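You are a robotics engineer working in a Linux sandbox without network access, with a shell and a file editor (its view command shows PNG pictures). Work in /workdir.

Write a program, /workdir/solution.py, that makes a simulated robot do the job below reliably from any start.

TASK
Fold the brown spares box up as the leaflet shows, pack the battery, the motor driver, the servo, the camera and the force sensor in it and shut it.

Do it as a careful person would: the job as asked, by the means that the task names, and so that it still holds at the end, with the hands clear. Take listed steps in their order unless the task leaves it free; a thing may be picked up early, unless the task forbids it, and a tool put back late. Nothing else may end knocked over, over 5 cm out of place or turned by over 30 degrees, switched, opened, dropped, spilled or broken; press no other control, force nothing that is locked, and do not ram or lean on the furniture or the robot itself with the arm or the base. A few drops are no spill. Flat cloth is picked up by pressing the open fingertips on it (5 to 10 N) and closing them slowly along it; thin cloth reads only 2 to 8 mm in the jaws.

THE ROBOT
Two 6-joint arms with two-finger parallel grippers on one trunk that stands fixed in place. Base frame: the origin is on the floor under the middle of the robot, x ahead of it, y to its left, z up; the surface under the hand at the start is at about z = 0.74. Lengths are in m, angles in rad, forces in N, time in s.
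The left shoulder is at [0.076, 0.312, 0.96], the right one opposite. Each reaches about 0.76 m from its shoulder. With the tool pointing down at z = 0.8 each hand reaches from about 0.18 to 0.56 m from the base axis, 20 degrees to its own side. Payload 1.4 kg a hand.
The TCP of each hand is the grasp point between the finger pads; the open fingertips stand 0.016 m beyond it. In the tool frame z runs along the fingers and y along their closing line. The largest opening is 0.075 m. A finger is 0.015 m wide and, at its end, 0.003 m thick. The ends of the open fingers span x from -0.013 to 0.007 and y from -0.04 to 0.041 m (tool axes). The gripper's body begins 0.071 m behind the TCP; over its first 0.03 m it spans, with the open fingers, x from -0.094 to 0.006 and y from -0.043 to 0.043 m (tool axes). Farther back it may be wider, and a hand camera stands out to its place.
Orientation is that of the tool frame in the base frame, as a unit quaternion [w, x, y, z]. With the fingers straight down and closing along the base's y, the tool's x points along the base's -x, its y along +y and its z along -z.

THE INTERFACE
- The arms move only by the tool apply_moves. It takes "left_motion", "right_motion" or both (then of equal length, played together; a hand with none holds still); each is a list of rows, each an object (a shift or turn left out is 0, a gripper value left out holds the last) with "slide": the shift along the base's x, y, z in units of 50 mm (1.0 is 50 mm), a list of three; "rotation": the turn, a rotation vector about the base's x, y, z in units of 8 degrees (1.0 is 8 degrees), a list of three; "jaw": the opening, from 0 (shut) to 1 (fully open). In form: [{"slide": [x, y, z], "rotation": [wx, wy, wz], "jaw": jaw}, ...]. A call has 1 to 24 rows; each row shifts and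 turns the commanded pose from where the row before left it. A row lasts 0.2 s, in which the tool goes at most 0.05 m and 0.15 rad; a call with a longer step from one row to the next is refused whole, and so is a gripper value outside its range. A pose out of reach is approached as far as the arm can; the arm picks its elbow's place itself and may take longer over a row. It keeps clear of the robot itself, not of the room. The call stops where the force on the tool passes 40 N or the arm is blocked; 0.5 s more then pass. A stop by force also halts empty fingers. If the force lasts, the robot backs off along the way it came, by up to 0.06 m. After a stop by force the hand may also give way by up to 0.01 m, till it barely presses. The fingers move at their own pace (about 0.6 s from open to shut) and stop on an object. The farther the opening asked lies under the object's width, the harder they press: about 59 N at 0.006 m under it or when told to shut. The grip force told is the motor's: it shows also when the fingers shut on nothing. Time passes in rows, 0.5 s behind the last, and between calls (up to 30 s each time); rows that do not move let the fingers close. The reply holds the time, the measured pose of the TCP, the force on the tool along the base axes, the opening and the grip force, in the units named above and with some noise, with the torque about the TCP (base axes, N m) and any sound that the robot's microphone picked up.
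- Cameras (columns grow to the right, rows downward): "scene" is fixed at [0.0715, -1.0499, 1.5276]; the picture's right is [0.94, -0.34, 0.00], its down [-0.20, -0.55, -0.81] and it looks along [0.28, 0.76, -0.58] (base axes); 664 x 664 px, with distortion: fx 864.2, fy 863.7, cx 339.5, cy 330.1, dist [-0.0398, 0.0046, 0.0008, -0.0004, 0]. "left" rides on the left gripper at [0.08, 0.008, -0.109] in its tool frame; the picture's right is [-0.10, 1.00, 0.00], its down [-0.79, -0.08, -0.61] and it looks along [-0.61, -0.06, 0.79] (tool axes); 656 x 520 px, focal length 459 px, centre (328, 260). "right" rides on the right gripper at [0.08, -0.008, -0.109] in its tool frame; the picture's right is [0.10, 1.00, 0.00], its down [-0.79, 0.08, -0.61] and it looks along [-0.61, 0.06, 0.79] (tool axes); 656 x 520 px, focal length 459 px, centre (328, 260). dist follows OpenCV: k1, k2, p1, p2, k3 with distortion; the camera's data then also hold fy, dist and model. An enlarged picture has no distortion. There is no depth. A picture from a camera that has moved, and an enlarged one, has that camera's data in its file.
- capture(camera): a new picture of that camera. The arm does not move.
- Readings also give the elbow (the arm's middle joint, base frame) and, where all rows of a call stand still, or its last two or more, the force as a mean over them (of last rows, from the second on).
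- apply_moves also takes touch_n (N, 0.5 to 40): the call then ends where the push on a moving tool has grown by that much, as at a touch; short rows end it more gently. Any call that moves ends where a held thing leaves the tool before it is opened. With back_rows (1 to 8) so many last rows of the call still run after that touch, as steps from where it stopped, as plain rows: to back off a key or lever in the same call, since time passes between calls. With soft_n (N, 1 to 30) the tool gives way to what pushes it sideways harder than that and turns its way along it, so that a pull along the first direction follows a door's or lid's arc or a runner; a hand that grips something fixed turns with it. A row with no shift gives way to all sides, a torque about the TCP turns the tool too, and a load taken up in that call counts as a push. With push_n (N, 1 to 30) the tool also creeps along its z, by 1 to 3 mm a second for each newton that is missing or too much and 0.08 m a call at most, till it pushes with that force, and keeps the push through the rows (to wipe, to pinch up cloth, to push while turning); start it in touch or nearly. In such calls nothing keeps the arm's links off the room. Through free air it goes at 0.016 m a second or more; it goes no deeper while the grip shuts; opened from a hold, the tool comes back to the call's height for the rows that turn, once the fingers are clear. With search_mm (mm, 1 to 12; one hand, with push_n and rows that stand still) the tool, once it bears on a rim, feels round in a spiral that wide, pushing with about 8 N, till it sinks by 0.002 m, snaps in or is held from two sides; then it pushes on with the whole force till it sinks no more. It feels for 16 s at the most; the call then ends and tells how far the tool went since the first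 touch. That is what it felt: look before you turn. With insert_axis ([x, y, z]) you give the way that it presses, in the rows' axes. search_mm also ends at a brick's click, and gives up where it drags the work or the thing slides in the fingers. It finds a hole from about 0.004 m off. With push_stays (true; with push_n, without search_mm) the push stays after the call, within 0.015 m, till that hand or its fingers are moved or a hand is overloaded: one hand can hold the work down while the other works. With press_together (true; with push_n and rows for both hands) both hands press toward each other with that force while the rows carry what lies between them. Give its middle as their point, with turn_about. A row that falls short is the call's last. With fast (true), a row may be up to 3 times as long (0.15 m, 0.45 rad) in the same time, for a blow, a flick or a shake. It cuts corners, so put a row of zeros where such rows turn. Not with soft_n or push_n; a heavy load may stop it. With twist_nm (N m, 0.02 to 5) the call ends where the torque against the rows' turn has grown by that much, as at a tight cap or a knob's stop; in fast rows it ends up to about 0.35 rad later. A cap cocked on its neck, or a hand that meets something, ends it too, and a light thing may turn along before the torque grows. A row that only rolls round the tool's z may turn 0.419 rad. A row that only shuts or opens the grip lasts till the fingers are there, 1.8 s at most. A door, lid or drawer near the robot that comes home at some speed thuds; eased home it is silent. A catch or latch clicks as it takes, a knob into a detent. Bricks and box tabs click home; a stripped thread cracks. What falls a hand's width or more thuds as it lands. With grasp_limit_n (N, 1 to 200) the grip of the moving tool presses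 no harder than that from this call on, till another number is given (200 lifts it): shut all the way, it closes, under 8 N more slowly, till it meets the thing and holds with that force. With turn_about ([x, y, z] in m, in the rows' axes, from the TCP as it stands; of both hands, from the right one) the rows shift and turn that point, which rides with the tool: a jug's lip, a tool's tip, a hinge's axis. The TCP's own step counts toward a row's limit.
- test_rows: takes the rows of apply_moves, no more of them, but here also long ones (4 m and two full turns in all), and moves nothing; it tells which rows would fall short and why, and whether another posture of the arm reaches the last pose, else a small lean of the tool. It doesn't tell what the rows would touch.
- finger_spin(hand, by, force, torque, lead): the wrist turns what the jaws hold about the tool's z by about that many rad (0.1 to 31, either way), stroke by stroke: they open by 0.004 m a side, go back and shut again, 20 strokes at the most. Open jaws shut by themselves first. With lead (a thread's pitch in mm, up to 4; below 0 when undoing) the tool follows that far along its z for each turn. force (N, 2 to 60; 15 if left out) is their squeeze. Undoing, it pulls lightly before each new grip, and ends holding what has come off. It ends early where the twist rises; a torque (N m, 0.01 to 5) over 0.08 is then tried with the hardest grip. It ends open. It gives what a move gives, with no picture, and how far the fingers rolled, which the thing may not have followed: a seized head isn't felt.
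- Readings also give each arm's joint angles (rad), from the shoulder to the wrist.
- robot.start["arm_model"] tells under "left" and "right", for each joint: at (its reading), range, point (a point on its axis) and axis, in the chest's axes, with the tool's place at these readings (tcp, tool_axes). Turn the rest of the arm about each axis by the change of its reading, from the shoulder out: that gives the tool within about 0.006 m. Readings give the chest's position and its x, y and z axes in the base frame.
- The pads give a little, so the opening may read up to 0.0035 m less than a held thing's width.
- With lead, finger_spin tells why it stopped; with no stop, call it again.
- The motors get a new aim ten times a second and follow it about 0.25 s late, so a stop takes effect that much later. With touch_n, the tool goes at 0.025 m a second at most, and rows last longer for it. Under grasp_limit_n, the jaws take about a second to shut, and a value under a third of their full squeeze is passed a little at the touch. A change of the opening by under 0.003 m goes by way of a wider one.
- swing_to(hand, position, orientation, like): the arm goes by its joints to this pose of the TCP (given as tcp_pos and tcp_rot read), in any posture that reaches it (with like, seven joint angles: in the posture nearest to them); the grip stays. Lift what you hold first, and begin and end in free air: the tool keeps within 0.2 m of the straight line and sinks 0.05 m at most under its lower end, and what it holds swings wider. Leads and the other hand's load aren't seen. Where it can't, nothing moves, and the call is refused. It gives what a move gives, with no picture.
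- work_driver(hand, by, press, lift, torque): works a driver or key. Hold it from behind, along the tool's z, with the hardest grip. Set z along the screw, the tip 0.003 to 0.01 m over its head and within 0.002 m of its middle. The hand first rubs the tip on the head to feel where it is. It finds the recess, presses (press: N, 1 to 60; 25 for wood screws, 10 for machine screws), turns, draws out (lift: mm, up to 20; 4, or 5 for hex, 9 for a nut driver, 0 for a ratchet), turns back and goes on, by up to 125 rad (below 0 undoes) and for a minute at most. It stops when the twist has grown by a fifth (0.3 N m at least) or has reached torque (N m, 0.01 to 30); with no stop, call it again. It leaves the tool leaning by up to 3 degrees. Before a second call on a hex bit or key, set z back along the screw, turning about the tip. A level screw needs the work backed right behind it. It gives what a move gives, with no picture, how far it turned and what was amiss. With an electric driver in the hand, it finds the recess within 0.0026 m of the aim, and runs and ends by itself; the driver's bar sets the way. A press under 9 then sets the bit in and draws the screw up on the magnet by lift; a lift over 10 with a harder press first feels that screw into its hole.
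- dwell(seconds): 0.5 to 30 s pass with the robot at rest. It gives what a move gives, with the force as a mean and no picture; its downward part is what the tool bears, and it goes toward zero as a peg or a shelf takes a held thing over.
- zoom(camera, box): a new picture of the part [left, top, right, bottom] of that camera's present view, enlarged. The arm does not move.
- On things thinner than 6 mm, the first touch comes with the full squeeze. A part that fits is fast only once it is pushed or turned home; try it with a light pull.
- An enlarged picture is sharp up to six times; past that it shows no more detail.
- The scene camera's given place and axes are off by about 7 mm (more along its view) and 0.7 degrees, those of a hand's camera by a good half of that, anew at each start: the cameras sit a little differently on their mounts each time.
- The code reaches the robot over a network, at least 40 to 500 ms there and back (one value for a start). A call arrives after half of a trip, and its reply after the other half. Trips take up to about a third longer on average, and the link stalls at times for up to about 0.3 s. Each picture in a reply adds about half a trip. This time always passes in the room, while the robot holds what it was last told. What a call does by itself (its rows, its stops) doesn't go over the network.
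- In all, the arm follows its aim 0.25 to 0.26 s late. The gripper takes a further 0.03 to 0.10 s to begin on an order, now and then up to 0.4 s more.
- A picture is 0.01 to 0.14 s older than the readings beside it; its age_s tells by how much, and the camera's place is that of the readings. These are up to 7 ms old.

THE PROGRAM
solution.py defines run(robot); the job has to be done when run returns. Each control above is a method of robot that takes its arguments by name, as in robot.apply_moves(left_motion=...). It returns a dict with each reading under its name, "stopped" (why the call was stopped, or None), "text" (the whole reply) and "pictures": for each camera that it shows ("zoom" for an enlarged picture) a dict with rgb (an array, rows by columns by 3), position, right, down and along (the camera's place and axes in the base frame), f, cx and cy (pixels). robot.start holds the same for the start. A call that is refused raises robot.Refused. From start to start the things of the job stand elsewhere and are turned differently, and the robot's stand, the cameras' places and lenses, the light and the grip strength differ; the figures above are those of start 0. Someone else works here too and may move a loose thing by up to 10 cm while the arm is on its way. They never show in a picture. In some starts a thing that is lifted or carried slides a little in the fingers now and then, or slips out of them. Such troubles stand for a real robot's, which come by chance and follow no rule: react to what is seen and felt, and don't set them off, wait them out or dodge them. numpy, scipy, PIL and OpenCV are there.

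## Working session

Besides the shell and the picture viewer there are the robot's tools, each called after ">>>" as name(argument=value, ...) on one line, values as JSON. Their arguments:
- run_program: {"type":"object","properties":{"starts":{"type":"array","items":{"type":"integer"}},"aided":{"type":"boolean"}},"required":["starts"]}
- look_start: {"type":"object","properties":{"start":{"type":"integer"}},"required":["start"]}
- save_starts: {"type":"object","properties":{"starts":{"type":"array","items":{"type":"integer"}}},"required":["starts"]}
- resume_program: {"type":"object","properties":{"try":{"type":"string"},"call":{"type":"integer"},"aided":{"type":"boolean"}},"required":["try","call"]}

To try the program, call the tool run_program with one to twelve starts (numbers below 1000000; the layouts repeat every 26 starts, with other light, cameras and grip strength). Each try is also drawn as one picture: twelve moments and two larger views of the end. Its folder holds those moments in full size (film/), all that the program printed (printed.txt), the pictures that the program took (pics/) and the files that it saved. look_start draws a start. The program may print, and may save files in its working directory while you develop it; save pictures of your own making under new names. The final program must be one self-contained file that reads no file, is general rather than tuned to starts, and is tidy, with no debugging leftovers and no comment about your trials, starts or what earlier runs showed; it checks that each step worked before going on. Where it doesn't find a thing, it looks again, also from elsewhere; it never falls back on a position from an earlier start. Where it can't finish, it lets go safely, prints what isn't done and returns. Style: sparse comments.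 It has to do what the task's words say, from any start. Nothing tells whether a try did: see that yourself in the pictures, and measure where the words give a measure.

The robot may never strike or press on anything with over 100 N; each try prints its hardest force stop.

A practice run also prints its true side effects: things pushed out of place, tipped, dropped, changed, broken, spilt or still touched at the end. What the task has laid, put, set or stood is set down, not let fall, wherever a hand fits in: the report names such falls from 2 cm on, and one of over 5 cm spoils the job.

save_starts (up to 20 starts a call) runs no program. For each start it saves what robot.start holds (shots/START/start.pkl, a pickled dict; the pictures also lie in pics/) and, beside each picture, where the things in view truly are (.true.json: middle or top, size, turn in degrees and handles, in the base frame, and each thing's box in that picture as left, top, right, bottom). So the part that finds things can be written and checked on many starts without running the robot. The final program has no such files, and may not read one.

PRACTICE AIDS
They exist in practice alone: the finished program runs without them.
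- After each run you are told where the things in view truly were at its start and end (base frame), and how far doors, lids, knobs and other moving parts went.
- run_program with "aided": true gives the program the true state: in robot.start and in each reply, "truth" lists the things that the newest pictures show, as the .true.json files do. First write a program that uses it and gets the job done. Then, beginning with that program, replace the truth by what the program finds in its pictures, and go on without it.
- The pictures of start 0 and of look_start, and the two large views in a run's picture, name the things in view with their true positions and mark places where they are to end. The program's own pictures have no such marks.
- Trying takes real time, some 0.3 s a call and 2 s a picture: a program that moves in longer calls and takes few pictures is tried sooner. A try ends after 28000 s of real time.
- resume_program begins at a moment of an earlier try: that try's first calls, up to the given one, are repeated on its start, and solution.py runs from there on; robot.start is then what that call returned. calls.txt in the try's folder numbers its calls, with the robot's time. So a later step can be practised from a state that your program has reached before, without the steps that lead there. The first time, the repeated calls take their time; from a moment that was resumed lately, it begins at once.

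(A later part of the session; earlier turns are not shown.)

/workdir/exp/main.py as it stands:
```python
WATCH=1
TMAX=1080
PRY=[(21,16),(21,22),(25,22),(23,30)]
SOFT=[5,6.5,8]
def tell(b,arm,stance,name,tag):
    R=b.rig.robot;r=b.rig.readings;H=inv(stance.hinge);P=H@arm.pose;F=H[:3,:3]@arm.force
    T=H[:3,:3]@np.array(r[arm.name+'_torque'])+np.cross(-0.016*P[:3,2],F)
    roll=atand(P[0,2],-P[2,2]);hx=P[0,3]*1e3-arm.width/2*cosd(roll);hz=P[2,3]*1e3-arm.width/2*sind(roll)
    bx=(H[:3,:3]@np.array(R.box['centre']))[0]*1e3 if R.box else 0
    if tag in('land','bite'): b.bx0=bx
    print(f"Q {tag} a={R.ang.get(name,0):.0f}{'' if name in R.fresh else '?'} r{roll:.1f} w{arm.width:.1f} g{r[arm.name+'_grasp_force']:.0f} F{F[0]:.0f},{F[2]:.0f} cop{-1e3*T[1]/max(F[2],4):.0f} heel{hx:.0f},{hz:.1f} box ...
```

```bash
cd /workdir && wc -l src/*.py exp/main.py exp/rec.py && cat src/g_fold.py
```

```text
   121 src/a_geom.py
   107 src/b_view.py
   340 src/c_box.py
   158 src/c_parts.py
   269 src/d_arm.py
   254 src/e_bench.py
   148 src/f_move.py
   421 src/g_fold.py
   176 src/h_job.py
    11 exp/main.py
    89 exp/rec.py
  2094 total
# Folding.

BACK = ("back wall", "lid", "flap")


def spot(names, angles, radius, off=0.0):
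    """A place on the last of a chain of panels, or off its outer face, in the frame of the first crease."""
    lengths, slopes = [*(PANELS[name].width for name in names[:-1]), radius], np.cumsum(angles)
    return lengths @ cosd(slopes) + off * sind(slopes[-1]), lengths @ sind(slopes) - off * cosd(slopes[-1])


class Stance:
    """A hand with its jaws across a crease. Places are in mm in the crease's frame; a positive lean is inward."""

    def __init__(self, box, arm, name, along, flip, sway):
        self.box, self.arm, self.name, self.along = box, arm, name, -along * np.sign(flip)
        self.grip = rx(sway) @ rz(flip) @ DOWN
        self.cost = 0.25 * abs(sway) + 0.06 * abs(along)
        self.renew()

    def renew(self):
        self.hinge = self.box.hinge(self.name)
        return self

    def at(self, x, z, lean, beside=0.0):
        return self.hinge @ mm(x, self.along, z) @ ry(-lean) @ mm(beside) @ self.grip


class Folder(Mover):
    def nearer(self, end):
        """The hand on the side of the lid (1) or of the front wall (-1)."""
        return self.left if end * self.box.pose[1, 1] > 0 else self.right

    def stances(self, name, arms, sways):
        places = (14,) if "wall" in name else (0, -25, 25) if "wing" in name else (0, -25, 25, -50, 50)
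        stances = [Stance(self.box, arm, name, *rest) for arm in arms for rest in itertools.product(places, (90, -90), sways)]
        return sorted(stances, key=lambda stance: stance.cost)

    def bear(self, arm, newtons):
        """Presses down until the reading shows about that force."""
        (arm if arm.push.any() else arm.press(0.6 * newtons)).go()
        for _ in range(4):
            lack = newtons - arm.force[2]
            if -7 < lack < 4:
                break
            more = np.clip(0.7 * lack - arm.push[2], 0.3 * newtons, 1.5 * newtons) / -arm.push[2]
            arm.to(arm.goal, speed=0.05, push=more * arm.push).go()

    def hold_for(self, worker, ways, spots, later=()):
        """Pins the blank with the other hand at one of the spots and returns which way then suits the worker."""
        holder, standing, swept, holds = self.rig.other(worker), self.standing(later), [], []
        for number, (cost, opening, way) in enumerate(ways):
            if len(swept) < 12 and all(self.possible(worker, pose, opening, other=False) for pose in way):
                swept.append((cost, np.concatenate([worker.balls(worker.believed(pose), opening) for pose in way]), number))
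        styles = [*((0.2 * abs(lean), 75, ry(lean)) for lean in (0, -15, 15, -30, 30)), (25, 0, rx(20)), (25, 0, rx(-20))]
        for (cost, x, y), yaw, (extra, opening, lean) in itertools.product(spots, range(0, 360, 30), styles):
            place = mm(x, y, 3) @ rz(yaw) @ lean @ DOWN
            pose = self.box.pose @ place
            if self.over_bench(pose, opening) and all(self.possible(holder, mm(z=z) @ pose, opening + 10, False, standing) for z in (0, 40)):
                holds.append((cost + extra, holder.balls(holder.believed(pose), opening), place, opening))
        if holder.push.any() and self.possible(holder, holder.goal, holder.opening, False, standing):
            holds.append((-25, holder.balls(holder.believed(holder.goal)), None, None))
        if not swept or not holds:
            raise OutOfReach("the hands cannot both reach the blank")
        (_, one, number), (_, two, place, opening) = min(itertools.product(swept, holds), key=lambda pair: (
            pair[0][0] + pair[1][0] + 2000 * max(0, 0.038 - apart(pair[0][1], pair[1][1]))))
        print('hold', len(swept), len(holds), f'{apart(one, two):.3f}', ways[number][0], opening)
        if place is not None:
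            self.let_go(worker)
            self.let_go(holder)
            self.confirm(self.travel(holder.jaw(opening), mm(z=40) @ self.box.pose @ place))
            self.bear(holder.land(self.box.pose @ place), 22)
        return number

    def drag_grip(self, arm, end, places):
        standing = self.standing()
        for _, x, y, yaw, lean in sorted((abs(lean) + 0.1 * np.hypot(x, y - places[0]), x, y, yaw, lean) for x, y, yaw, lean
                                         in itertools.product((0, -45, 45), places, range(0, 360, 30), (0, -15, 15, -30, 30))):
            grip = mm(x, y, 3) @ rz(yaw) @ ry(lean) @ DOWN
            poses = [mm(z=z) @ pose @ grip for pose in (self.box.pose, end) for z in (0, 40)]
            if all(self.over_bench(pose, 75) and arm.slack(pose) > 6 and self.possible(arm, pose, 75) for pose in poses):
                if self.possible(arm, poses[0], 85, cloud=standing):
                    return grip
        return None

    def drag(self, goal):
        """Slides the blank toward the goal under lightly pressed fingertips; turning it takes both hands."""
        box, off = self.box, gap(self.box.pose, goal)
        for arm in self.arms:
            self.let_go(arm)
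        teams = [{self.nearer(1): (240, 275, 210), self.nearer(-1): (-45, -20)}] * int(abs(off[5]) > 0.07)
        for team, share in itertools.product(teams + [{arm: (60, 0, 120, 200)} for arm in self.arms], (1, 0.5)):
            end = nudged(box.pose, share * off * (1, 1, 0, 0, 0, len(team) - 1))
            grips = {arm: self.drag_grip(arm, end, places) for arm, places in team.items()}
            if all(grip is not None for grip in grips.values()):
                break
        else:
            raise Failed("the blank is out of reach")
        for arm, grip in grips.items():
            self.confirm(self.travel(arm.jaw(75), mm(z=40) @ box.pose @ grip, end @ grip))
            arm.land(box.pose @ grip).press(7).go()
        self.lost = True
        aims = {arm: end @ inv(box.pose) @ arm.pose for arm in team}
        for _ in range(3):
            for arm, grip in grips.items():
                lag = gap(arm.pose, aims[arm])[:2]
                arm.to(end @ grip, speed=0.08, push=arm.push + np.r_[200 * lag / max(1, np.linalg.norm(lag) / 0.012), 0])
            self.rig.play()
            lags = np.array([gap(arm.pose, aims[arm])[:2] for arm in team])
            box.pose = shift(*-lags.mean(0)) @ end
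            if np.abs(lags).max() < 0.006:
                break
        for arm in team:
            here = shift(*gap(arm.goal, arm.pose)[:2]) @ arm.goal
            arm.to(here).to(self.within_reach(arm, mm(z=90) @ here))
        self.look(arm, 0.03, 8)

    def solo(self, name, approach, leaning, leans, opening):
        """For work with one hand: the stance that gets farthest through the leans, and the last lean that it reaches."""
        for arm in self.arms:
            self.let_go(arm)
        best = (-np.inf, None, None)
        for stance in self.stances(name, self.arms, (0, -8, 8, -16, 16)):
            arm = stance.arm
            if best[0] < leans[-1] + 3 - stance.cost and all(self.possible(arm, stance.at(*place), opening) for place in approach):
                reached = list(itertools.takewhile(lambda lean: self.possible(arm, stance.at(*leaning(lean)), opening), leans))
                if reached:
                    ease = min(15, *(arm.slack(stance.at(*place)) for place in (*approach, leaning(reached[-1])))) / 5
                    best = max(best, (reached[-1] - stance.cost + ease, stance, reached[-1]), key=lambda entry: entry[0])
        _, stance, lean = best
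        if stance is None:
            raise OutOfReach(f"the {name} is out of reach")
        print('solo', name, stance.arm.name, stance.along, stance.cost, lean)
        self.confirm(self.travel(stance.arm.jaw(75), stance.at(*approach[0]), stance.at(*leaning(lean))))
        return stance.arm, stance.renew(), lean

    def pry(self, name):
        """Lifts a flat panel's edge: one finger holds the blank down, the other bites the edge, the hand rolls."""
        width = PANELS[name].width
        arm, stance, lean = self.solo(name, [(width - 32, 28, -4)], lambda lean: (width - 70, 1.5, lean, 36), range(4, 37, 4), 75)
        press, force = PRY[self.rig.robot.n % len(PRY)]
        self.bear(arm.land(stance.at(width - 32, 0.5, -3.5)), press)
        arm.jaw(width + 4).step(stance.at(width - 32, 0, -2.5)).wait(2).go(grasp_limit_n=14)
        heel, behind = width - 32 - arm.width / 2, arm.width - width
        print('Q pry', name, press, force, round(self.box.angle[name]))
        tell(self, arm, stance, name, 'bite')
        arm.jaw(width - 12, 1)
        for roll in np.linspace(0, lean, 7)[1:]:
            span = np.sqrt(width ** 2 - (behind * sind(roll)) ** 2) + behind * cosd(roll)
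            arm.step(stance.at(heel, 1 - roll / 16, roll, span / 2))
        self.box.expect(name, 12 + self.box.angle[name] / 2, 7)
        with contextlib.suppress(Stopped):
            arm.go(grasp_limit_n=force)
        tell(self, arm, stance, name, 'roll')
        self.unroll(stance, 38)

    def unroll(self, stance, above):
        """Opens and rights the hand about the finger that pins the blank, lifts it and looks."""
        arm, now = stance.arm, inv(stance.hinge) @ stance.arm.pose
        lean = atand(now[0, 2], -now[2, 2])
        heel = now[0, 3] * 1000 - arm.width / 2 * cosd(lean)
        arm.push = np.array([0, 0, -10.0])
        for opening, roll in zip(np.minimum(np.linspace(arm.width + 8, 84, 5), 75), np.linspace(lean, 16, 6)[1:]):
            arm.jaw(opening).step(stance.at(heel, 1.5, roll, opening / 2 - 1))
        arm.to(stance.at(heel, 18, 13, 37.5), self.within_reach(arm, stance.at(heel + 42, above, 0))).go(grasp_limit_n=200)
        self.look(arm, 0.025, 6)
        tell(self, arm, stance, stance.name, f'rest {self.box.angle[stance.name]:.0f}')

    def crease(self, name, angle, seconds):
        """Pins the blank with one finger and rolls the panel's edge up with the other. If the panel then stands, it is pushed over."""
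        box, width, start = self.box, PANELS[name].width, min(self.box.angle[name], 72)
        heel, level = 71.5 - width * cosd(start), np.interp(start, (25, 60), (-1, 6))
        most = atand((width - 10) * sind(135), (width - 10) * cosd(135) + heel)
        arm, stance, lean = self.solo(name, [(6 - heel, width * sind(start) + 20, level, 37.5)],
                                      lambda lean: (-heel, 1.5, lean, 37 - lean / 2), np.linspace(12, min(most, 42), 7), 70)

        def astride(steps):
            for opening, roll in steps:
                arm.jaw(opening).step(stance.at(-heel, 1.5 - roll / 25, roll, opening / 2))
            return arm

        arm.to(stance.at(5 - heel, 12, level, 37.5))
        self.bear(arm.land(stance.at(-heel, 1.5, level, 37.5)), 19)
        force = SOFT[self.rig.robot.n % len(SOFT)]
        print('Q crease', name, force, round(start), round(heel), round(lean))
        tell(self, arm, stance, name, 'land')
        for ear in NAMES:
            if PANELS[ear].parent == name:
                box.expect(ear, -1, 4)
        # The edge cannot slide on the pad while it meets it steeply, so a hard squeeze would only lever the hand off the blank.
        rolls = np.linspace(level, lean, 8)
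        leads = np.degrees(np.arcsin(np.minimum(sind(start - level) + heel * (sind(rolls) - sind(level)) / width, sind(72))))
        spans = heel * cosd(rolls) + width * cosd(leads)
        arm.jaw(spans[-1] - 8)
        for span, roll in zip(spans, rolls):
            arm.push = (0, 0, arm.push[2]) + stance.hinge[:3, 0] * roll / 20
            arm.step(stance.at(-heel, 1.5 - roll / 25, roll, span / 2))
        reached, (span, radius) = lean + leads[-1], heel * sind([130, lean]) / sind(130 - lean)
        with contextlib.suppress(Stopped):
            arm.go(grasp_limit_n=force)
            tell(self, arm, stance, name, f'roll {reached:.0f} {spans[-1]:.0f}')
            if reached > 88:
                arm.push = (0, 0, arm.push[2]) - stance.hinge[:3, 0]
                astride((opening, lean) for opening in np.linspace(arm.width, span, 5)[1:])
                reached = 120
                for slope in np.linspace(130, angle, int((angle - 115) / 7))[1:]:
                    x, z = radius * cosd(slope) + heel, radius * sind(slope)
                    roll = min(lean, atand(z, x))
                    if heel * cosd(roll) + width * cosd(slope - roll) > 2:
                        reached = slope - 5
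                        astride([(np.hypot(x, z), roll)])
                arm.go(grasp_limit_n=200)
                self.rig.rest(seconds if start > 55 else 0.5)
                tell(self, arm, stance, name, f'over {reached:.0f}')
        box.expect(name, max(start, 0.6 * (reached - 14)), 10)
        self.unroll(stance, width + 28)

    def fold_ear(self, name, short, seconds):
        """Leads the ear round with one finger until it is that short of its side wall, which the other finger backs."""
        box, end, side = self.box, 1 if "back" in name else -1, PANELS[name].parent
        arm, slope, start = self.nearer(end), box.angle[side], min(box.angle[name], 90) - 36
        bow = [(7 + 38 * cosd(a), 42 * sind(a)) for a in (start, *np.linspace(start + 25, 110, 5))] + [(-26, 33, 1)]

        def place(lean, flip, sway, out, inward, backing=9, slope=slope):
            opening = max(0, inward + backing)
            x, z = spot([side], [slope], 28, -inward)
            hinge = box.pose @ mm(y=end * (83.3 + out)) @ inv(box.pose) @ box.hinge(side)
            return opening, hinge @ mm(x, 0, z) @ ry(max(0, out) / 4 - lean) @ mm(opening / 2) @ rx(sway) @ rz(flip) @ DOWN

        def lead(way):
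            for (before, last), (opening, pose) in zip(way, way[1:]):
                arm.jaw((before + opening) / 2).step(blend(last, pose, 0.5)).jaw(opening).step(pose)
            return arm

        # A finger's slanting flank may face the ear only if the hand sways well away from it.
        away = end * (1 if "left" in name else -1)
        styles = sorted((0.5 * abs(lean) + abs(sway - 26), slope - 90 + lean, flip * away, sway * away) for lean in (0, 8, 16, 24, -8)
                        for flip, sways in ((90, (27, 33)), (-90, (26, 20, 32, 10))) for sway in sways)
        ways = [(cost, 40, [mm(z=z) @ place(*style, *point)[1] for z, point in ((35, bow[0]), (0, bow[0]), (0, bow[-1]), (0, (-28, 0)))])
                for cost, *style in styles]
        _, *style = styles[self.hold_for(arm, ways, [(0.05 * y, x, -end * y) for x in (-35, 0, 35) for y in (30, 115, 160)])]
        round_about = [place(*style, *point) for point in bow]
        self.travel(arm.jaw(0), mm(z=35) @ round_about[0][1]).jaw(round_about[0][0]).to(round_about[0][1], speed=0.12).go()
        box.expect(name, 92 - short, 8)
        lead(round_about).go()
        arm.jaw(short and short + 6).to(place(*style, -28, short + 6, 0)[1]).wait(int(seconds / ROW)).go(grasp_limit_n=12)
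        lead([(arm.width, arm.goal), *(place(*style, *point[:2], 2, 87) for point in bow[:-4:-1])])
        arm.to(self.within_reach(arm, mm(z=50) @ arm.goal)).go(grasp_limit_n=200)

    def roll_front(self):
        """Sweeps the front wall up with the back of one finger, bending the wall top well over on the way."""
        box, arm = self.box, self.nearer(-1)
        stances = self.stances("front wall", [arm], (0, -10, 10))
        places = ((100, 0, -42), (-20, 70, -30, 25), (-20, 45, 0), (-5, 15, 12))
        ways = [(stance.cost, 42, [stance.at(*place) for place in places]) for stance in stances]
        stance = stances[self.hold_for(arm, ways, [(abs(x) / 5 + y / 4, x, y) for x in (-30, 0, 30) for y in (42, 55)])]
        x, z = spot(FRONT, [box.angle[name] for name in FRONT], 46)
        self.confirm(self.travel(arm.jaw(75), stance.renew().at(x - 25, z + 40, -20)))
        stance.renew()
        now = [box.angle[name] for name in FRONT]
        for name, angle in zip(FRONT, (45, 40, 40)):
            box.expect(name, angle, 10)
        x, z = spot(FRONT, now, 46)
        start = (x + 5, max(z - 14, -0.5)) if sum(now) < 67 else spot(FRONT, now, 26, 12)
        arm.jaw(0).to(stance.at(start[0] + 8, max(z, start[1]) + 15, -42)).land(stance.at(*start, -42)).go()
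        for angles in [now] * int(sum(now) < 40) + [(0, 25, 20), (8, 38, 24)]:
            x, z = spot(FRONT, np.maximum(angles, now), 46)
            if now[0] < 20:
                arm.to(stance.at(x - 9, max(z - 14, 0), -42), speed=0.05).go()
        for *angles, lean, opening in ((18, 48, 25, -28, 0), (28, 68, 26, -15, 20), (40, 78, 26, -8, 40), (56, 76, 24, -14, 48)):
            if angles[0] > min(now[0], 50):
                push = -3 * stance.hinge[:3, :3] @ (cosd(angles[0]), 0, sind(angles[0]))
                arm.jaw(opening).to(stance.at(*spot(FRONT, np.maximum(angles, now), 30, 3), lean, opening / 2), speed=0.06, push=push).go()
        arm.to(stance.at(22, 38, -34, -24), speed=0.06, push=-2 * stance.hinge[:3, 0])
        self.tuck_front(stance)

    def tuck_front(self, stance):
        """Works the inner wall down over the ears, easing off to let them slip forward, until the tabs click home."""
        arm, clicks, outward, last, stuck = stance.arm, self.rig.clicks, stance.hinge[:3, 0], 0, 1
        for _ in range(18):
            x, _, z = (inv(stance.hinge) @ arm.pose)[:3, 3] * 1000
            dip = np.degrees(np.arcsin(np.clip((51 - z) / 36, -1, 1)))
            if dip > 35:
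                break
            stuck += z > last - 1.5
            if z <= last - 1.5:
                opening, last = 9 + 34 * cosd(dip + 14), z
                arm.jaw(opening).to(stance.at(3, min(z - 11, 40), 0, -opening / 2), speed=0.04, push=(0, 0, -5)).go()
            elif stuck % 2:
                # A front wall that leans in bars the side walls' way, so it is drawn back under load.
                arm.to(stance.at(x + 9, z - 7, 0), speed=0.015, push=3 * outward + (0, 0, -4)).go()
                last = np.inf
            else:
                arm.jaw(47).to(stance.at(3, 40, -40, -23.5), speed=0.08, push=-2 * outward).go()
                last = np.inf
        else:
            raise Stopped("the inner wall sticks on the ears")
        for _ in range(3):
            # The fingertip strokes downward as it closes, which draws the wall top over.
            for x in np.arange(-6.5, 4 - min(arm.opening, 32), -3.2)[::-1]:
                z = 49.5 - np.sqrt((46 + x / 3) ** 2 - (x + 7) ** 2)
                arm.to(stance.at(x, z, 1, 1.5 - x / 2), speed=0.04, push=(0, 0, -8)).jaw(3 - x, 1)
            arm.wait(1).go()
            for opening, z, lean in ((6, 5, 3), (19, 6, 3), (20, 22, 3), (0, 20, 6), (0, 15, 11), (0, 13, 18), (28, 24, 0)):
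                if self.rig.clicks < clicks + 2:
                    pose = self.within_reach(arm, stance.at(-8 - opening / 4, z, lean, (5 + 20 * sind(lean)) / cosd(lean)))
                    arm.jaw(opening).to(pose, push=(0, 0, -8 * (opening < 10))).wait(1).go()
            if self.rig.clicks > clicks:
                break
        if self.rig.clicks > clicks:
            self.box.lock()
        arm.jaw(30, 1).to(stance.at(-3.5, 18, 0)).wait(1).jaw(75).to(stance.at(-20, 24, 0))
        arm.to(self.within_reach(arm, stance.at(-15, 95, 0))).go()
        self.let_go(self.rig.other(arm))
        self.park(self.rig.other(arm))
        self.look(arm)

    def raise_back(self):
        """Swings the back wall up by the flap, keeping the lid taut so that only the lower crease gives."""
        box, arm = self.box, self.nearer(1)

        def on_flap():
            now = [box.angle[name] for name in BACK]
            lean = np.clip(sum(now) - 90, -20, 15)
            return *spot(BACK, (*now[:2], lean + 90 - sum(now[:2])), 20), lean

        def raised(angle):
            lean = min(angle, angle / 10 + 18) - 20
            return *spot(BACK, (angle, 4, lean + 86 - angle), 20 + angle / 40), lean

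        stances = self.stances("back wall", [arm], (0, -10, 10, -20, 20, -30, 30))
        ways = [(stance.cost, 20, [stance.at(*place) for place in (on_flap(), raised(50), raised(75), raised(93))]) for stance in stances]
        spots = [(abs(x) / 5 - y / 4, x, y) for x in (-30, 0, 30) for y in (0, -18, -36)]
        stance = stances[self.hold_for(arm, ways, spots, {"back wall": 90, "lid": 8, "flap": 10})]
        self.confirm(self.travel(arm.jaw(75), mm(z=45) @ stance.renew().at(*on_flap())))
        arm.jaw(50).to(stance.renew().at(*on_flap()), speed=0.1).jaw(0, 3).go()
        angles = np.arange(93, box.angle["back wall"] + box.angle["lid"] + 3, -12)[::-1]
        for name, angle in zip(BACK, (36, 0, 37)):
            box.expect(name, angle, 8)
        for angle in angles:
            arm.to(stance.at(*raised(angle)), speed=0.09, push=4 * stance.hinge[:3, :3] @ (cosd(angle), 0, sind(angle))).go()
        self.rig.rest(1)
        arm.to(*(stance.at(*raised(angle)) for angle in (78, 60)), stance.at(*on_flap())).jaw(75, 3).go()
        arm.to(self.within_reach(arm, mm(z=50) @ arm.goal)).go()
        self.let_go(self.rig.other(arm))

    def stance_for(self, name, arm, places, opening):
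        for stance in self.stances(name, [arm], (0, -10, 10, -20, 20)):
            if all(self.possible(arm, stance.at(*place), opening) for place in places):
                return stance
        raise OutOfReach("the lid is out of reach")

    def shut(self):
        """One hand stops the box while the other brings the lid over and stays astride its crease."""
        box, now = self.box, [self.box.angle[name] for name in BACK[:2]]
        coming = [(*spot(BACK[:2], now, radius, off), -45) for radius, off in ((170, 35), (55, 14))]
        pushing = [(opening, (*spot(BACK[:2], np.maximum(angles, now), 53 + angles[1] / 10, 3), -45, opening / 2))
                   for *angles, opening in ((50, 4, 20), (70, 8, 45), (90, 12, 62), (90, 32, 62), (90, 48, 62))]
        if sum(now) > 120:
            coming, pushing = [(10, 125, -38), (10, 100, -38)], [(62, (12, 55, -38, -31))]
        front = self.stance_for("front wall", self.nearer(-1), [(5, 0, -42), (30, 97, 0), (-34, 65, -36), (-28, 133, 0)], 0)
        back = self.stance_for("back wall", self.nearer(1), [*coming, pushing[-1][1], (-3, 35, -16, -31)], 62)
        stop, arm, forward = front.arm, back.arm, front.hinge[:3, 0]
        self.travel(arm.jaw(0), back.at(*coming[0])).go()
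        self.confirm(self.travel(stop.jaw(75), front.at(45, 90, -25)))
        front.renew(), back.renew()
        self.bear(stop.jaw(0).to(front.at(30, 40, -42)).land(front.at(5, -0.5, -42)), 16)
        box.expect("back wall", 86, 2)
        box.expect("lid", 71, 5)
        box.expect("flap", box.angle["flap"], 4)
        arm.to(back.at(*coming[1])).go()
        for opening, place in pushing:
            arm.jaw(opening).to(back.at(*place), speed=0.06, push=2 * forward).go()
        arm.to(back.at(-2, 36, -38, -31), speed=0.05, push=2 * forward).go()
        arm.to(back.at(-2, 35, -15, -31), speed=0.05, push=2 * forward + (0, 0, -3)).wait(3).go()
        arm.to(back.at(-1, 35, -38, -31), speed=0.05, push=forward + (0, 0, -2)).go()
        self.look(stop.to(front.at(14, 10, -42), front.at(48, 45, -30), front.at(40, 130, -25)))
        if self.lost or box.angle["back wall"] + box.angle["lid"] < 146:
            raise Stopped("the lid would not come down")
        self.tuck_flap(front.renew(), back.renew())

    def tuck_flap(self, front, back):
        """Creases the flap by its edge, then takes the lid's corner between the fingers and leads the flap in."""
        box, arm, stay, forward = self.box, front.arm, back.arm, front.hinge[:3, 0]
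        lid, flap = box.angle["lid"] + box.angle["back wall"] - 87, min(box.angle["flap"], 62)

        def at_edge(lid, flap, off=0):
            x, z = spot(BACK, (87, lid, flap), 40)
            return front.at(off - 168 - x, z - 9, min(0, 20 - 0.42 * flap))

        def astride(lid, flap, above, off=2):
            (x, z), (flap_x, flap_z) = spot(BACK[:2], (87, lid), 137, above), spot(BACK, (87, lid, flap), 21, off)
            arm.jaw(np.hypot(flap_x - x, flap_z - z))
            return front.at(-173 - (x + flap_x) / 2, (z + flap_z) / 2, atand(flap_z - z, x - flap_x))

        def lean_on(pose, newtons, down=0.0):
            stay.to(stay.goal, push=(1 + newtons / 3) * forward + (0, 0, -2))
            arm.to(pose, speed=0.05, push=-newtons * (forward + (0, 0, down))).go()

        arm.to(at_edge(lid, flap, 14)).go()
        box.expect("flap", 62, 15)
        for *angles, newtons in ((lid, flap, 0), ((lid + 72) / 2, (flap + 80) / 2, 1.5), (72, 85, 3), (72, 110, 4), (71, 135, 5)):
            lean_on(at_edge(*angles), newtons)
        stay.wait(5).to(stay.goal, push=forward + (0, 0, -2))
        arm.wait(4).to(at_edge(72, 85, 5), at_edge(70, 55, 10), front.at(15, 130, -15)).go()
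        arm.to(mm(z=20) @ astride(lid, 62, 8, 12)).to(astride(lid, 62, 8, 12)).go()
        box.expect("lid", 71, 8)
        for *place, newtons in ((lid, 62, 7, 0), (71, 88, 6, 3), (71, 116, 4, 5), (77, 116, 2, 5), (84, 106, 2, 5)):
            lean_on(astride(*place), newtons, 0.4)
        if height(arm.pose) > height(arm.goal) + 9:
            raise Stopped("the flap sits on the front wall")
        stay.to(stay.goal, push=forward + (0, 0, -2))
        for lid, opening, lean in ((84, 45, -20), (87, 60, -10), (92.5, 60, -10)):
            x, z = spot(BACK[:2], (87, lid), 137, 2)
            arm.jaw(opening).to(front.at(-173 - x, z, lean, opening / 2), speed=0.05, push=(0, 0, -3)).go()
        stay.to(back.at(8, 60, -38, -31), back.at(25, 110, -30)).go()
        box.expect("lid", 91, 6)
        box.expect("flap", 88, 2)
        self.look(arm.jaw(75).to(self.within_reach(arm, front.at(20, 140, -15))))
```

```bash
cd /workdir && cat src/h_job.py && cat exp/main.py
```

```text
# The job.

class Job(Folder):
    def lay_out(self):
        """Takes the bench to reach as far as the things on it, and picks the blank's working place."""
        blank, parts = self.box.cloud(), np.array([part.pose[:3, 3] for part in self.parts])
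        low, high = np.r_[blank, parts].min(0), np.r_[blank, parts].max(0)
        self.blocks = [np.array([(low[0] + 0.12, -2, 0), (2, low[1] - 0.08, 0.98)]), np.array([(-1, max(high[1] + 0.13, 0.55), 0), (2, 2, 2)])]
        self.spots = np.array([(x, y, TABLE) for x in np.arange(max(self.edge + 0.05, 0.26), 0.61, 0.02)
                               for y in np.arange(low[1] + 0.005, max(high[1], 0.48), 0.02) if x < blank[:, 0].max() - 0.03 or y > 0.36])
        facing, x = np.sign(self.box.pose[1, 1]), max(self.edge + 0.086, 0.38)
        least = low[1] + (0.29 if facing > 0 else 0.4)

        def cost(y):
            self.site = on_table(x, y, 90 - 90 * facing)
            return 300 * abs(y - 0.03 * facing) + 1500 * max(0, least - y) + np.clip(-600 * self.room(parts), 0, 12).sum()

        cost(min(np.arange(-0.03, 0.085, 0.01), key=cost))
        print('site', self.edge, self.site[:2, 3] * 1000, self.room(parts) * 1000, parts[:, :2].ravel() * 1000)

    def nearest_first(self, kind):
        return [f"left {kind}", f"right {kind}"][::round(self.site[0, 0])]

    def site_for(self, name):
        """The working place for a crease: one on the robot's side has to lie over the bench, one on the far side in reach."""
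        beyond = (self.site @ PANELS[name].hinge)[0, 3] - self.site[0, 3]
        x = max(self.edge + 0.138, 0.385) if beyond < 0 else np.clip(self.edge + 0.08, 0.375, 0.43)
        return shift(x - self.site[0, 3]) @ self.site if abs(beyond) > 0.05 else self.site

    def room(self, points):
        """By how much a part at each point would be clear of the work on the blank and of its way there."""
        outline = np.r_[RIM[::3], GRID[::5]]
        work = apply(self.site, np.r_[outline, [(x, -0.215, 0) for x in (-0.02, 0.02)]])
        first = self.site_for(self.nearest_first("side")[0])
        way = np.concatenate([apply(blend(self.box.pose, first, share), outline) for share in (0.25, 0.5, 0.75, 1)])
        return np.min([np.linalg.norm(points[:, None] - cloud, axis=2).min(1) - margin for cloud, margin in ((work, 0.07), (way, 0.04))], axis=0)

    def make_room(self, allowed):
        """Sets parts that lie in the way aside."""
        for part in self.parts:
            def better_spots():
                here, others = part.pose[:3, 3], np.array([other.pose[:3, 3] for other in self.parts if other is not part])
                room = np.minimum(self.room(self.spots), np.linalg.norm(self.spots[:, None] - others, axis=2).min(1) - 0.08)
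                reach = np.hypot(self.spots[:, 0] - 0.06, self.spots[:, 1] - 0.3 * np.sign(here[1]))
                costs = np.linalg.norm(self.spots - here, axis=1) - 12 * np.minimum(room, 0.015) + 5 * np.maximum(reach - 0.5, 0)
                now = self.room(here[None])[0]
                return [self.spots[i] for i in np.argsort(costs)[:3] if now < -allowed and room[i] > now + 0.018 and reach[i] < 0.58]

            def step(attempt):
                self.move(part, [(2 * i, shift(*spot) @ rz(yaw)) for i, spot in enumerate(spots) for yaw in range(0, 360, 30)])
                spots.clear()

            spots = better_spots()
            self.insist(f"the {part.name} would not be set aside", lambda: not spots, step, crease=None)

    def insist(self, complaint, done, step, tries=5, crease="base"):
        """Repeats a step until it has worked, with the blank at the working place for a crease, if one is named."""
        cramped = False
        for attempt in range(tries):
            try:
                if done():
                    return
                if crease and cramped:
                    self.drag(shift((-0.015, 0, 0.015)[attempt % 3]) @ self.site_for(crease))
                elif crease:
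                    self.settle(crease)
                cramped = False
                step(attempt)
            except Stopped as e:
                print('STOPPED', e)
                self.back_off()
            except OutOfReach as e:
                print('REACH', e)
                cramped = True
        if not done():
            raise Failed(complaint)

    def settle(self, name):
        site, hinge = self.site_for(name), PANELS[name].hinge

        def placed():
            self.measured()
            off = np.maximum(np.abs(gap(self.box.pose, site)), np.abs(gap(self.box.pose @ hinge, site @ hinge)))
            return np.all(off[[0, 1, 5]] < (0.028, 0.038, 0.15)) and self.box.pose[0, 3] > min(site[0, 3], self.edge + 0.08) - 0.018

        self.make_room(0.035)
        self.insist("the blank would not slide into place", placed, lambda attempt: self.drag(site), 8, None)

    def lift_edge(self, name, least):
        self.insist(f"the {name} would not lift", lambda: PANELS[name].width * sind(min(self.measured(name), 90)) > least,
                    lambda attempt: self.pry(name), 9, name)

    def stand_up(self, name, least, angle):
        presses = []

        def step(attempt):
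            self.lift_edge(name, 5)
            presses.append(self.box.angle[name] > 60)
            self.crease(name, angle + sum(presses), 1 + sum(presses))

        self.insist(f"the {name} would not stay up", lambda: self.measured(name) > least - 2 * sum(presses), step, 9, name)

    def turn_in(self, name):
        least, short = (86, 0) if "back" in name else (64, 19)
        self.insist(f"the {name} would not stay in", lambda: self.box.angle[name] > 45 and self.measured(name) > least,
                    lambda attempt: self.fold_ear(name, short, 1.5 + attempt))

    def prepare(self):
        self.survey()
        self.lay_out()
        self.make_room(0.005)

    def fold_tray(self):
        for name in self.nearest_first("side"):
            self.stand_up(name, 78, 152)
        for name in (*FRONT_EARS, "right back ear", "left back ear"):
            self.turn_in(name)
        self.lift_edge("inner wall", 10.5)
        self.insist("the inner wall's tabs would not go home", lambda: self.box.locked, lambda attempt: self.roll_front(), tries=4)

    def fold_lid(self):
        for name in self.nearest_first("wing")[::-1]:
            self.stand_up(name, 93, 174)
        self.stand_up("flap", 52, 130)
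        for name in ("left wing", "right wing", "left back ear", "right back ear"):
            self.box.expect(name, self.box.angle[name], 0.1)
        self.insist("the back wall would not rise", lambda: self.measured("back wall") > 28, lambda attempt: self.raise_back(), tries=4)

    def fill(self):
        for name in BACK:
            self.box.expect(name, self.box.angle[name], 0.5)
        for part in self.parts:
            self.insist(f"the {part.name} would not go in", lambda: part.packed, lambda attempt: self.pack(part), 7, None)

    def is_shut(self):
        """Whether a fresh picture shows the lid down, with none of the parts in sight and no card sticking out."""
        box = self.box
        if self.measured("back wall") + self.measured("lid") < 170:
            return False
        view = self.look(self.face(apply(box.pose, (0, -0.04, 0.048)), 120, [], across=box.pose[:3, 1]))
        print('shut?', box.mismatch(view), [part.name for part in view.parts])
        if self.lost or box.mismatch(view) > 0.6 or any(self.inside(part) for part in view.parts):
            for name, angle in zip(BACK, (60, 50, 55)):
                box.expect(name, angle, 30)
            self.measured("back wall"), self.measured("lid")
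            return False
        return box.angle["back wall"] + box.angle["lid"] > 174

    def close(self):
        self.insist("the lid would not shut", self.is_shut, lambda attempt: self.shut(), crease=None)

    def retire(self):
        for arm in self.arms:
            if arm.load:
                free = self.spots[self.room(self.spots) > -0.02]
                spots = free[np.argsort(np.linalg.norm(free - arm.pose[:3, 3], axis=1))[:6]]
                self.put(arm, [(0, shift(*spot) @ rz(yaw)) for spot in spots for yaw in range(0, 360, 30)], False)
            self.let_go(arm)
        for arm in self.arms:
            self.park(arm).go()


def run(robot):
    job = Job(robot)
    steps = [("find the blank and the parts", job.prepare), ("fold the tray", job.fold_tray), ("fold the lid", job.fold_lid),
             ("pack the parts", job.fill), ("shut the box", job.close)]
    try:
        while steps:
            steps[0][1]()
            steps.pop(0)
        print("The box is folded, packed and shut.")
    except (Failed, robot.Refused) as trouble:
        print(f"Stopped, as {trouble}. Not done: {', '.join(name for name, _ in steps)}.")
        job.back_off()
    with contextlib.suppress(Failed, robot.Refused):
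        job.retire()
WATCH=1
TMAX=1080
PRY=[(21,16),(21,22),(25,22),(23,30)]
SOFT=[5,6.5,8]
def tell(b,arm,stance,name,tag):
    R=b.rig.robot;r=b.rig.readings;H=inv(stance.hinge);P=H@arm.pose;F=H[:3,:3]@arm.force
    T=H[:3,:3]@np.array(r[arm.name+'_torque'])+np.cross(-0.016*P[:3,2],F)
    roll=atand(P[0,2],-P[2,2]);hx=P[0,3]*1e3-arm.width/2*cosd(roll);hz=P[2,3]*1e3-arm.width/2*sind(roll)
    bx=(H[:3,:3]@np.array(R.box['centre']))[0]*1e3 if R.box else 0
    if tag in('land','bite'): b.bx0=bx
    print(f"Q {tag} a={R.ang.get(name,0):.0f}{'' if name in R.fresh else '?'} r{roll:.1f} w{arm.width:.1f} g{r[arm.name+'_grasp_force']:.0f} F{F[0]:.0f},{F[2]:.0f} cop{-1e3*T[1]/max(F[2],4):.0f} heel{hx:.0f},{hz:.1f} box{bx-b.bx0:.0f}")
```

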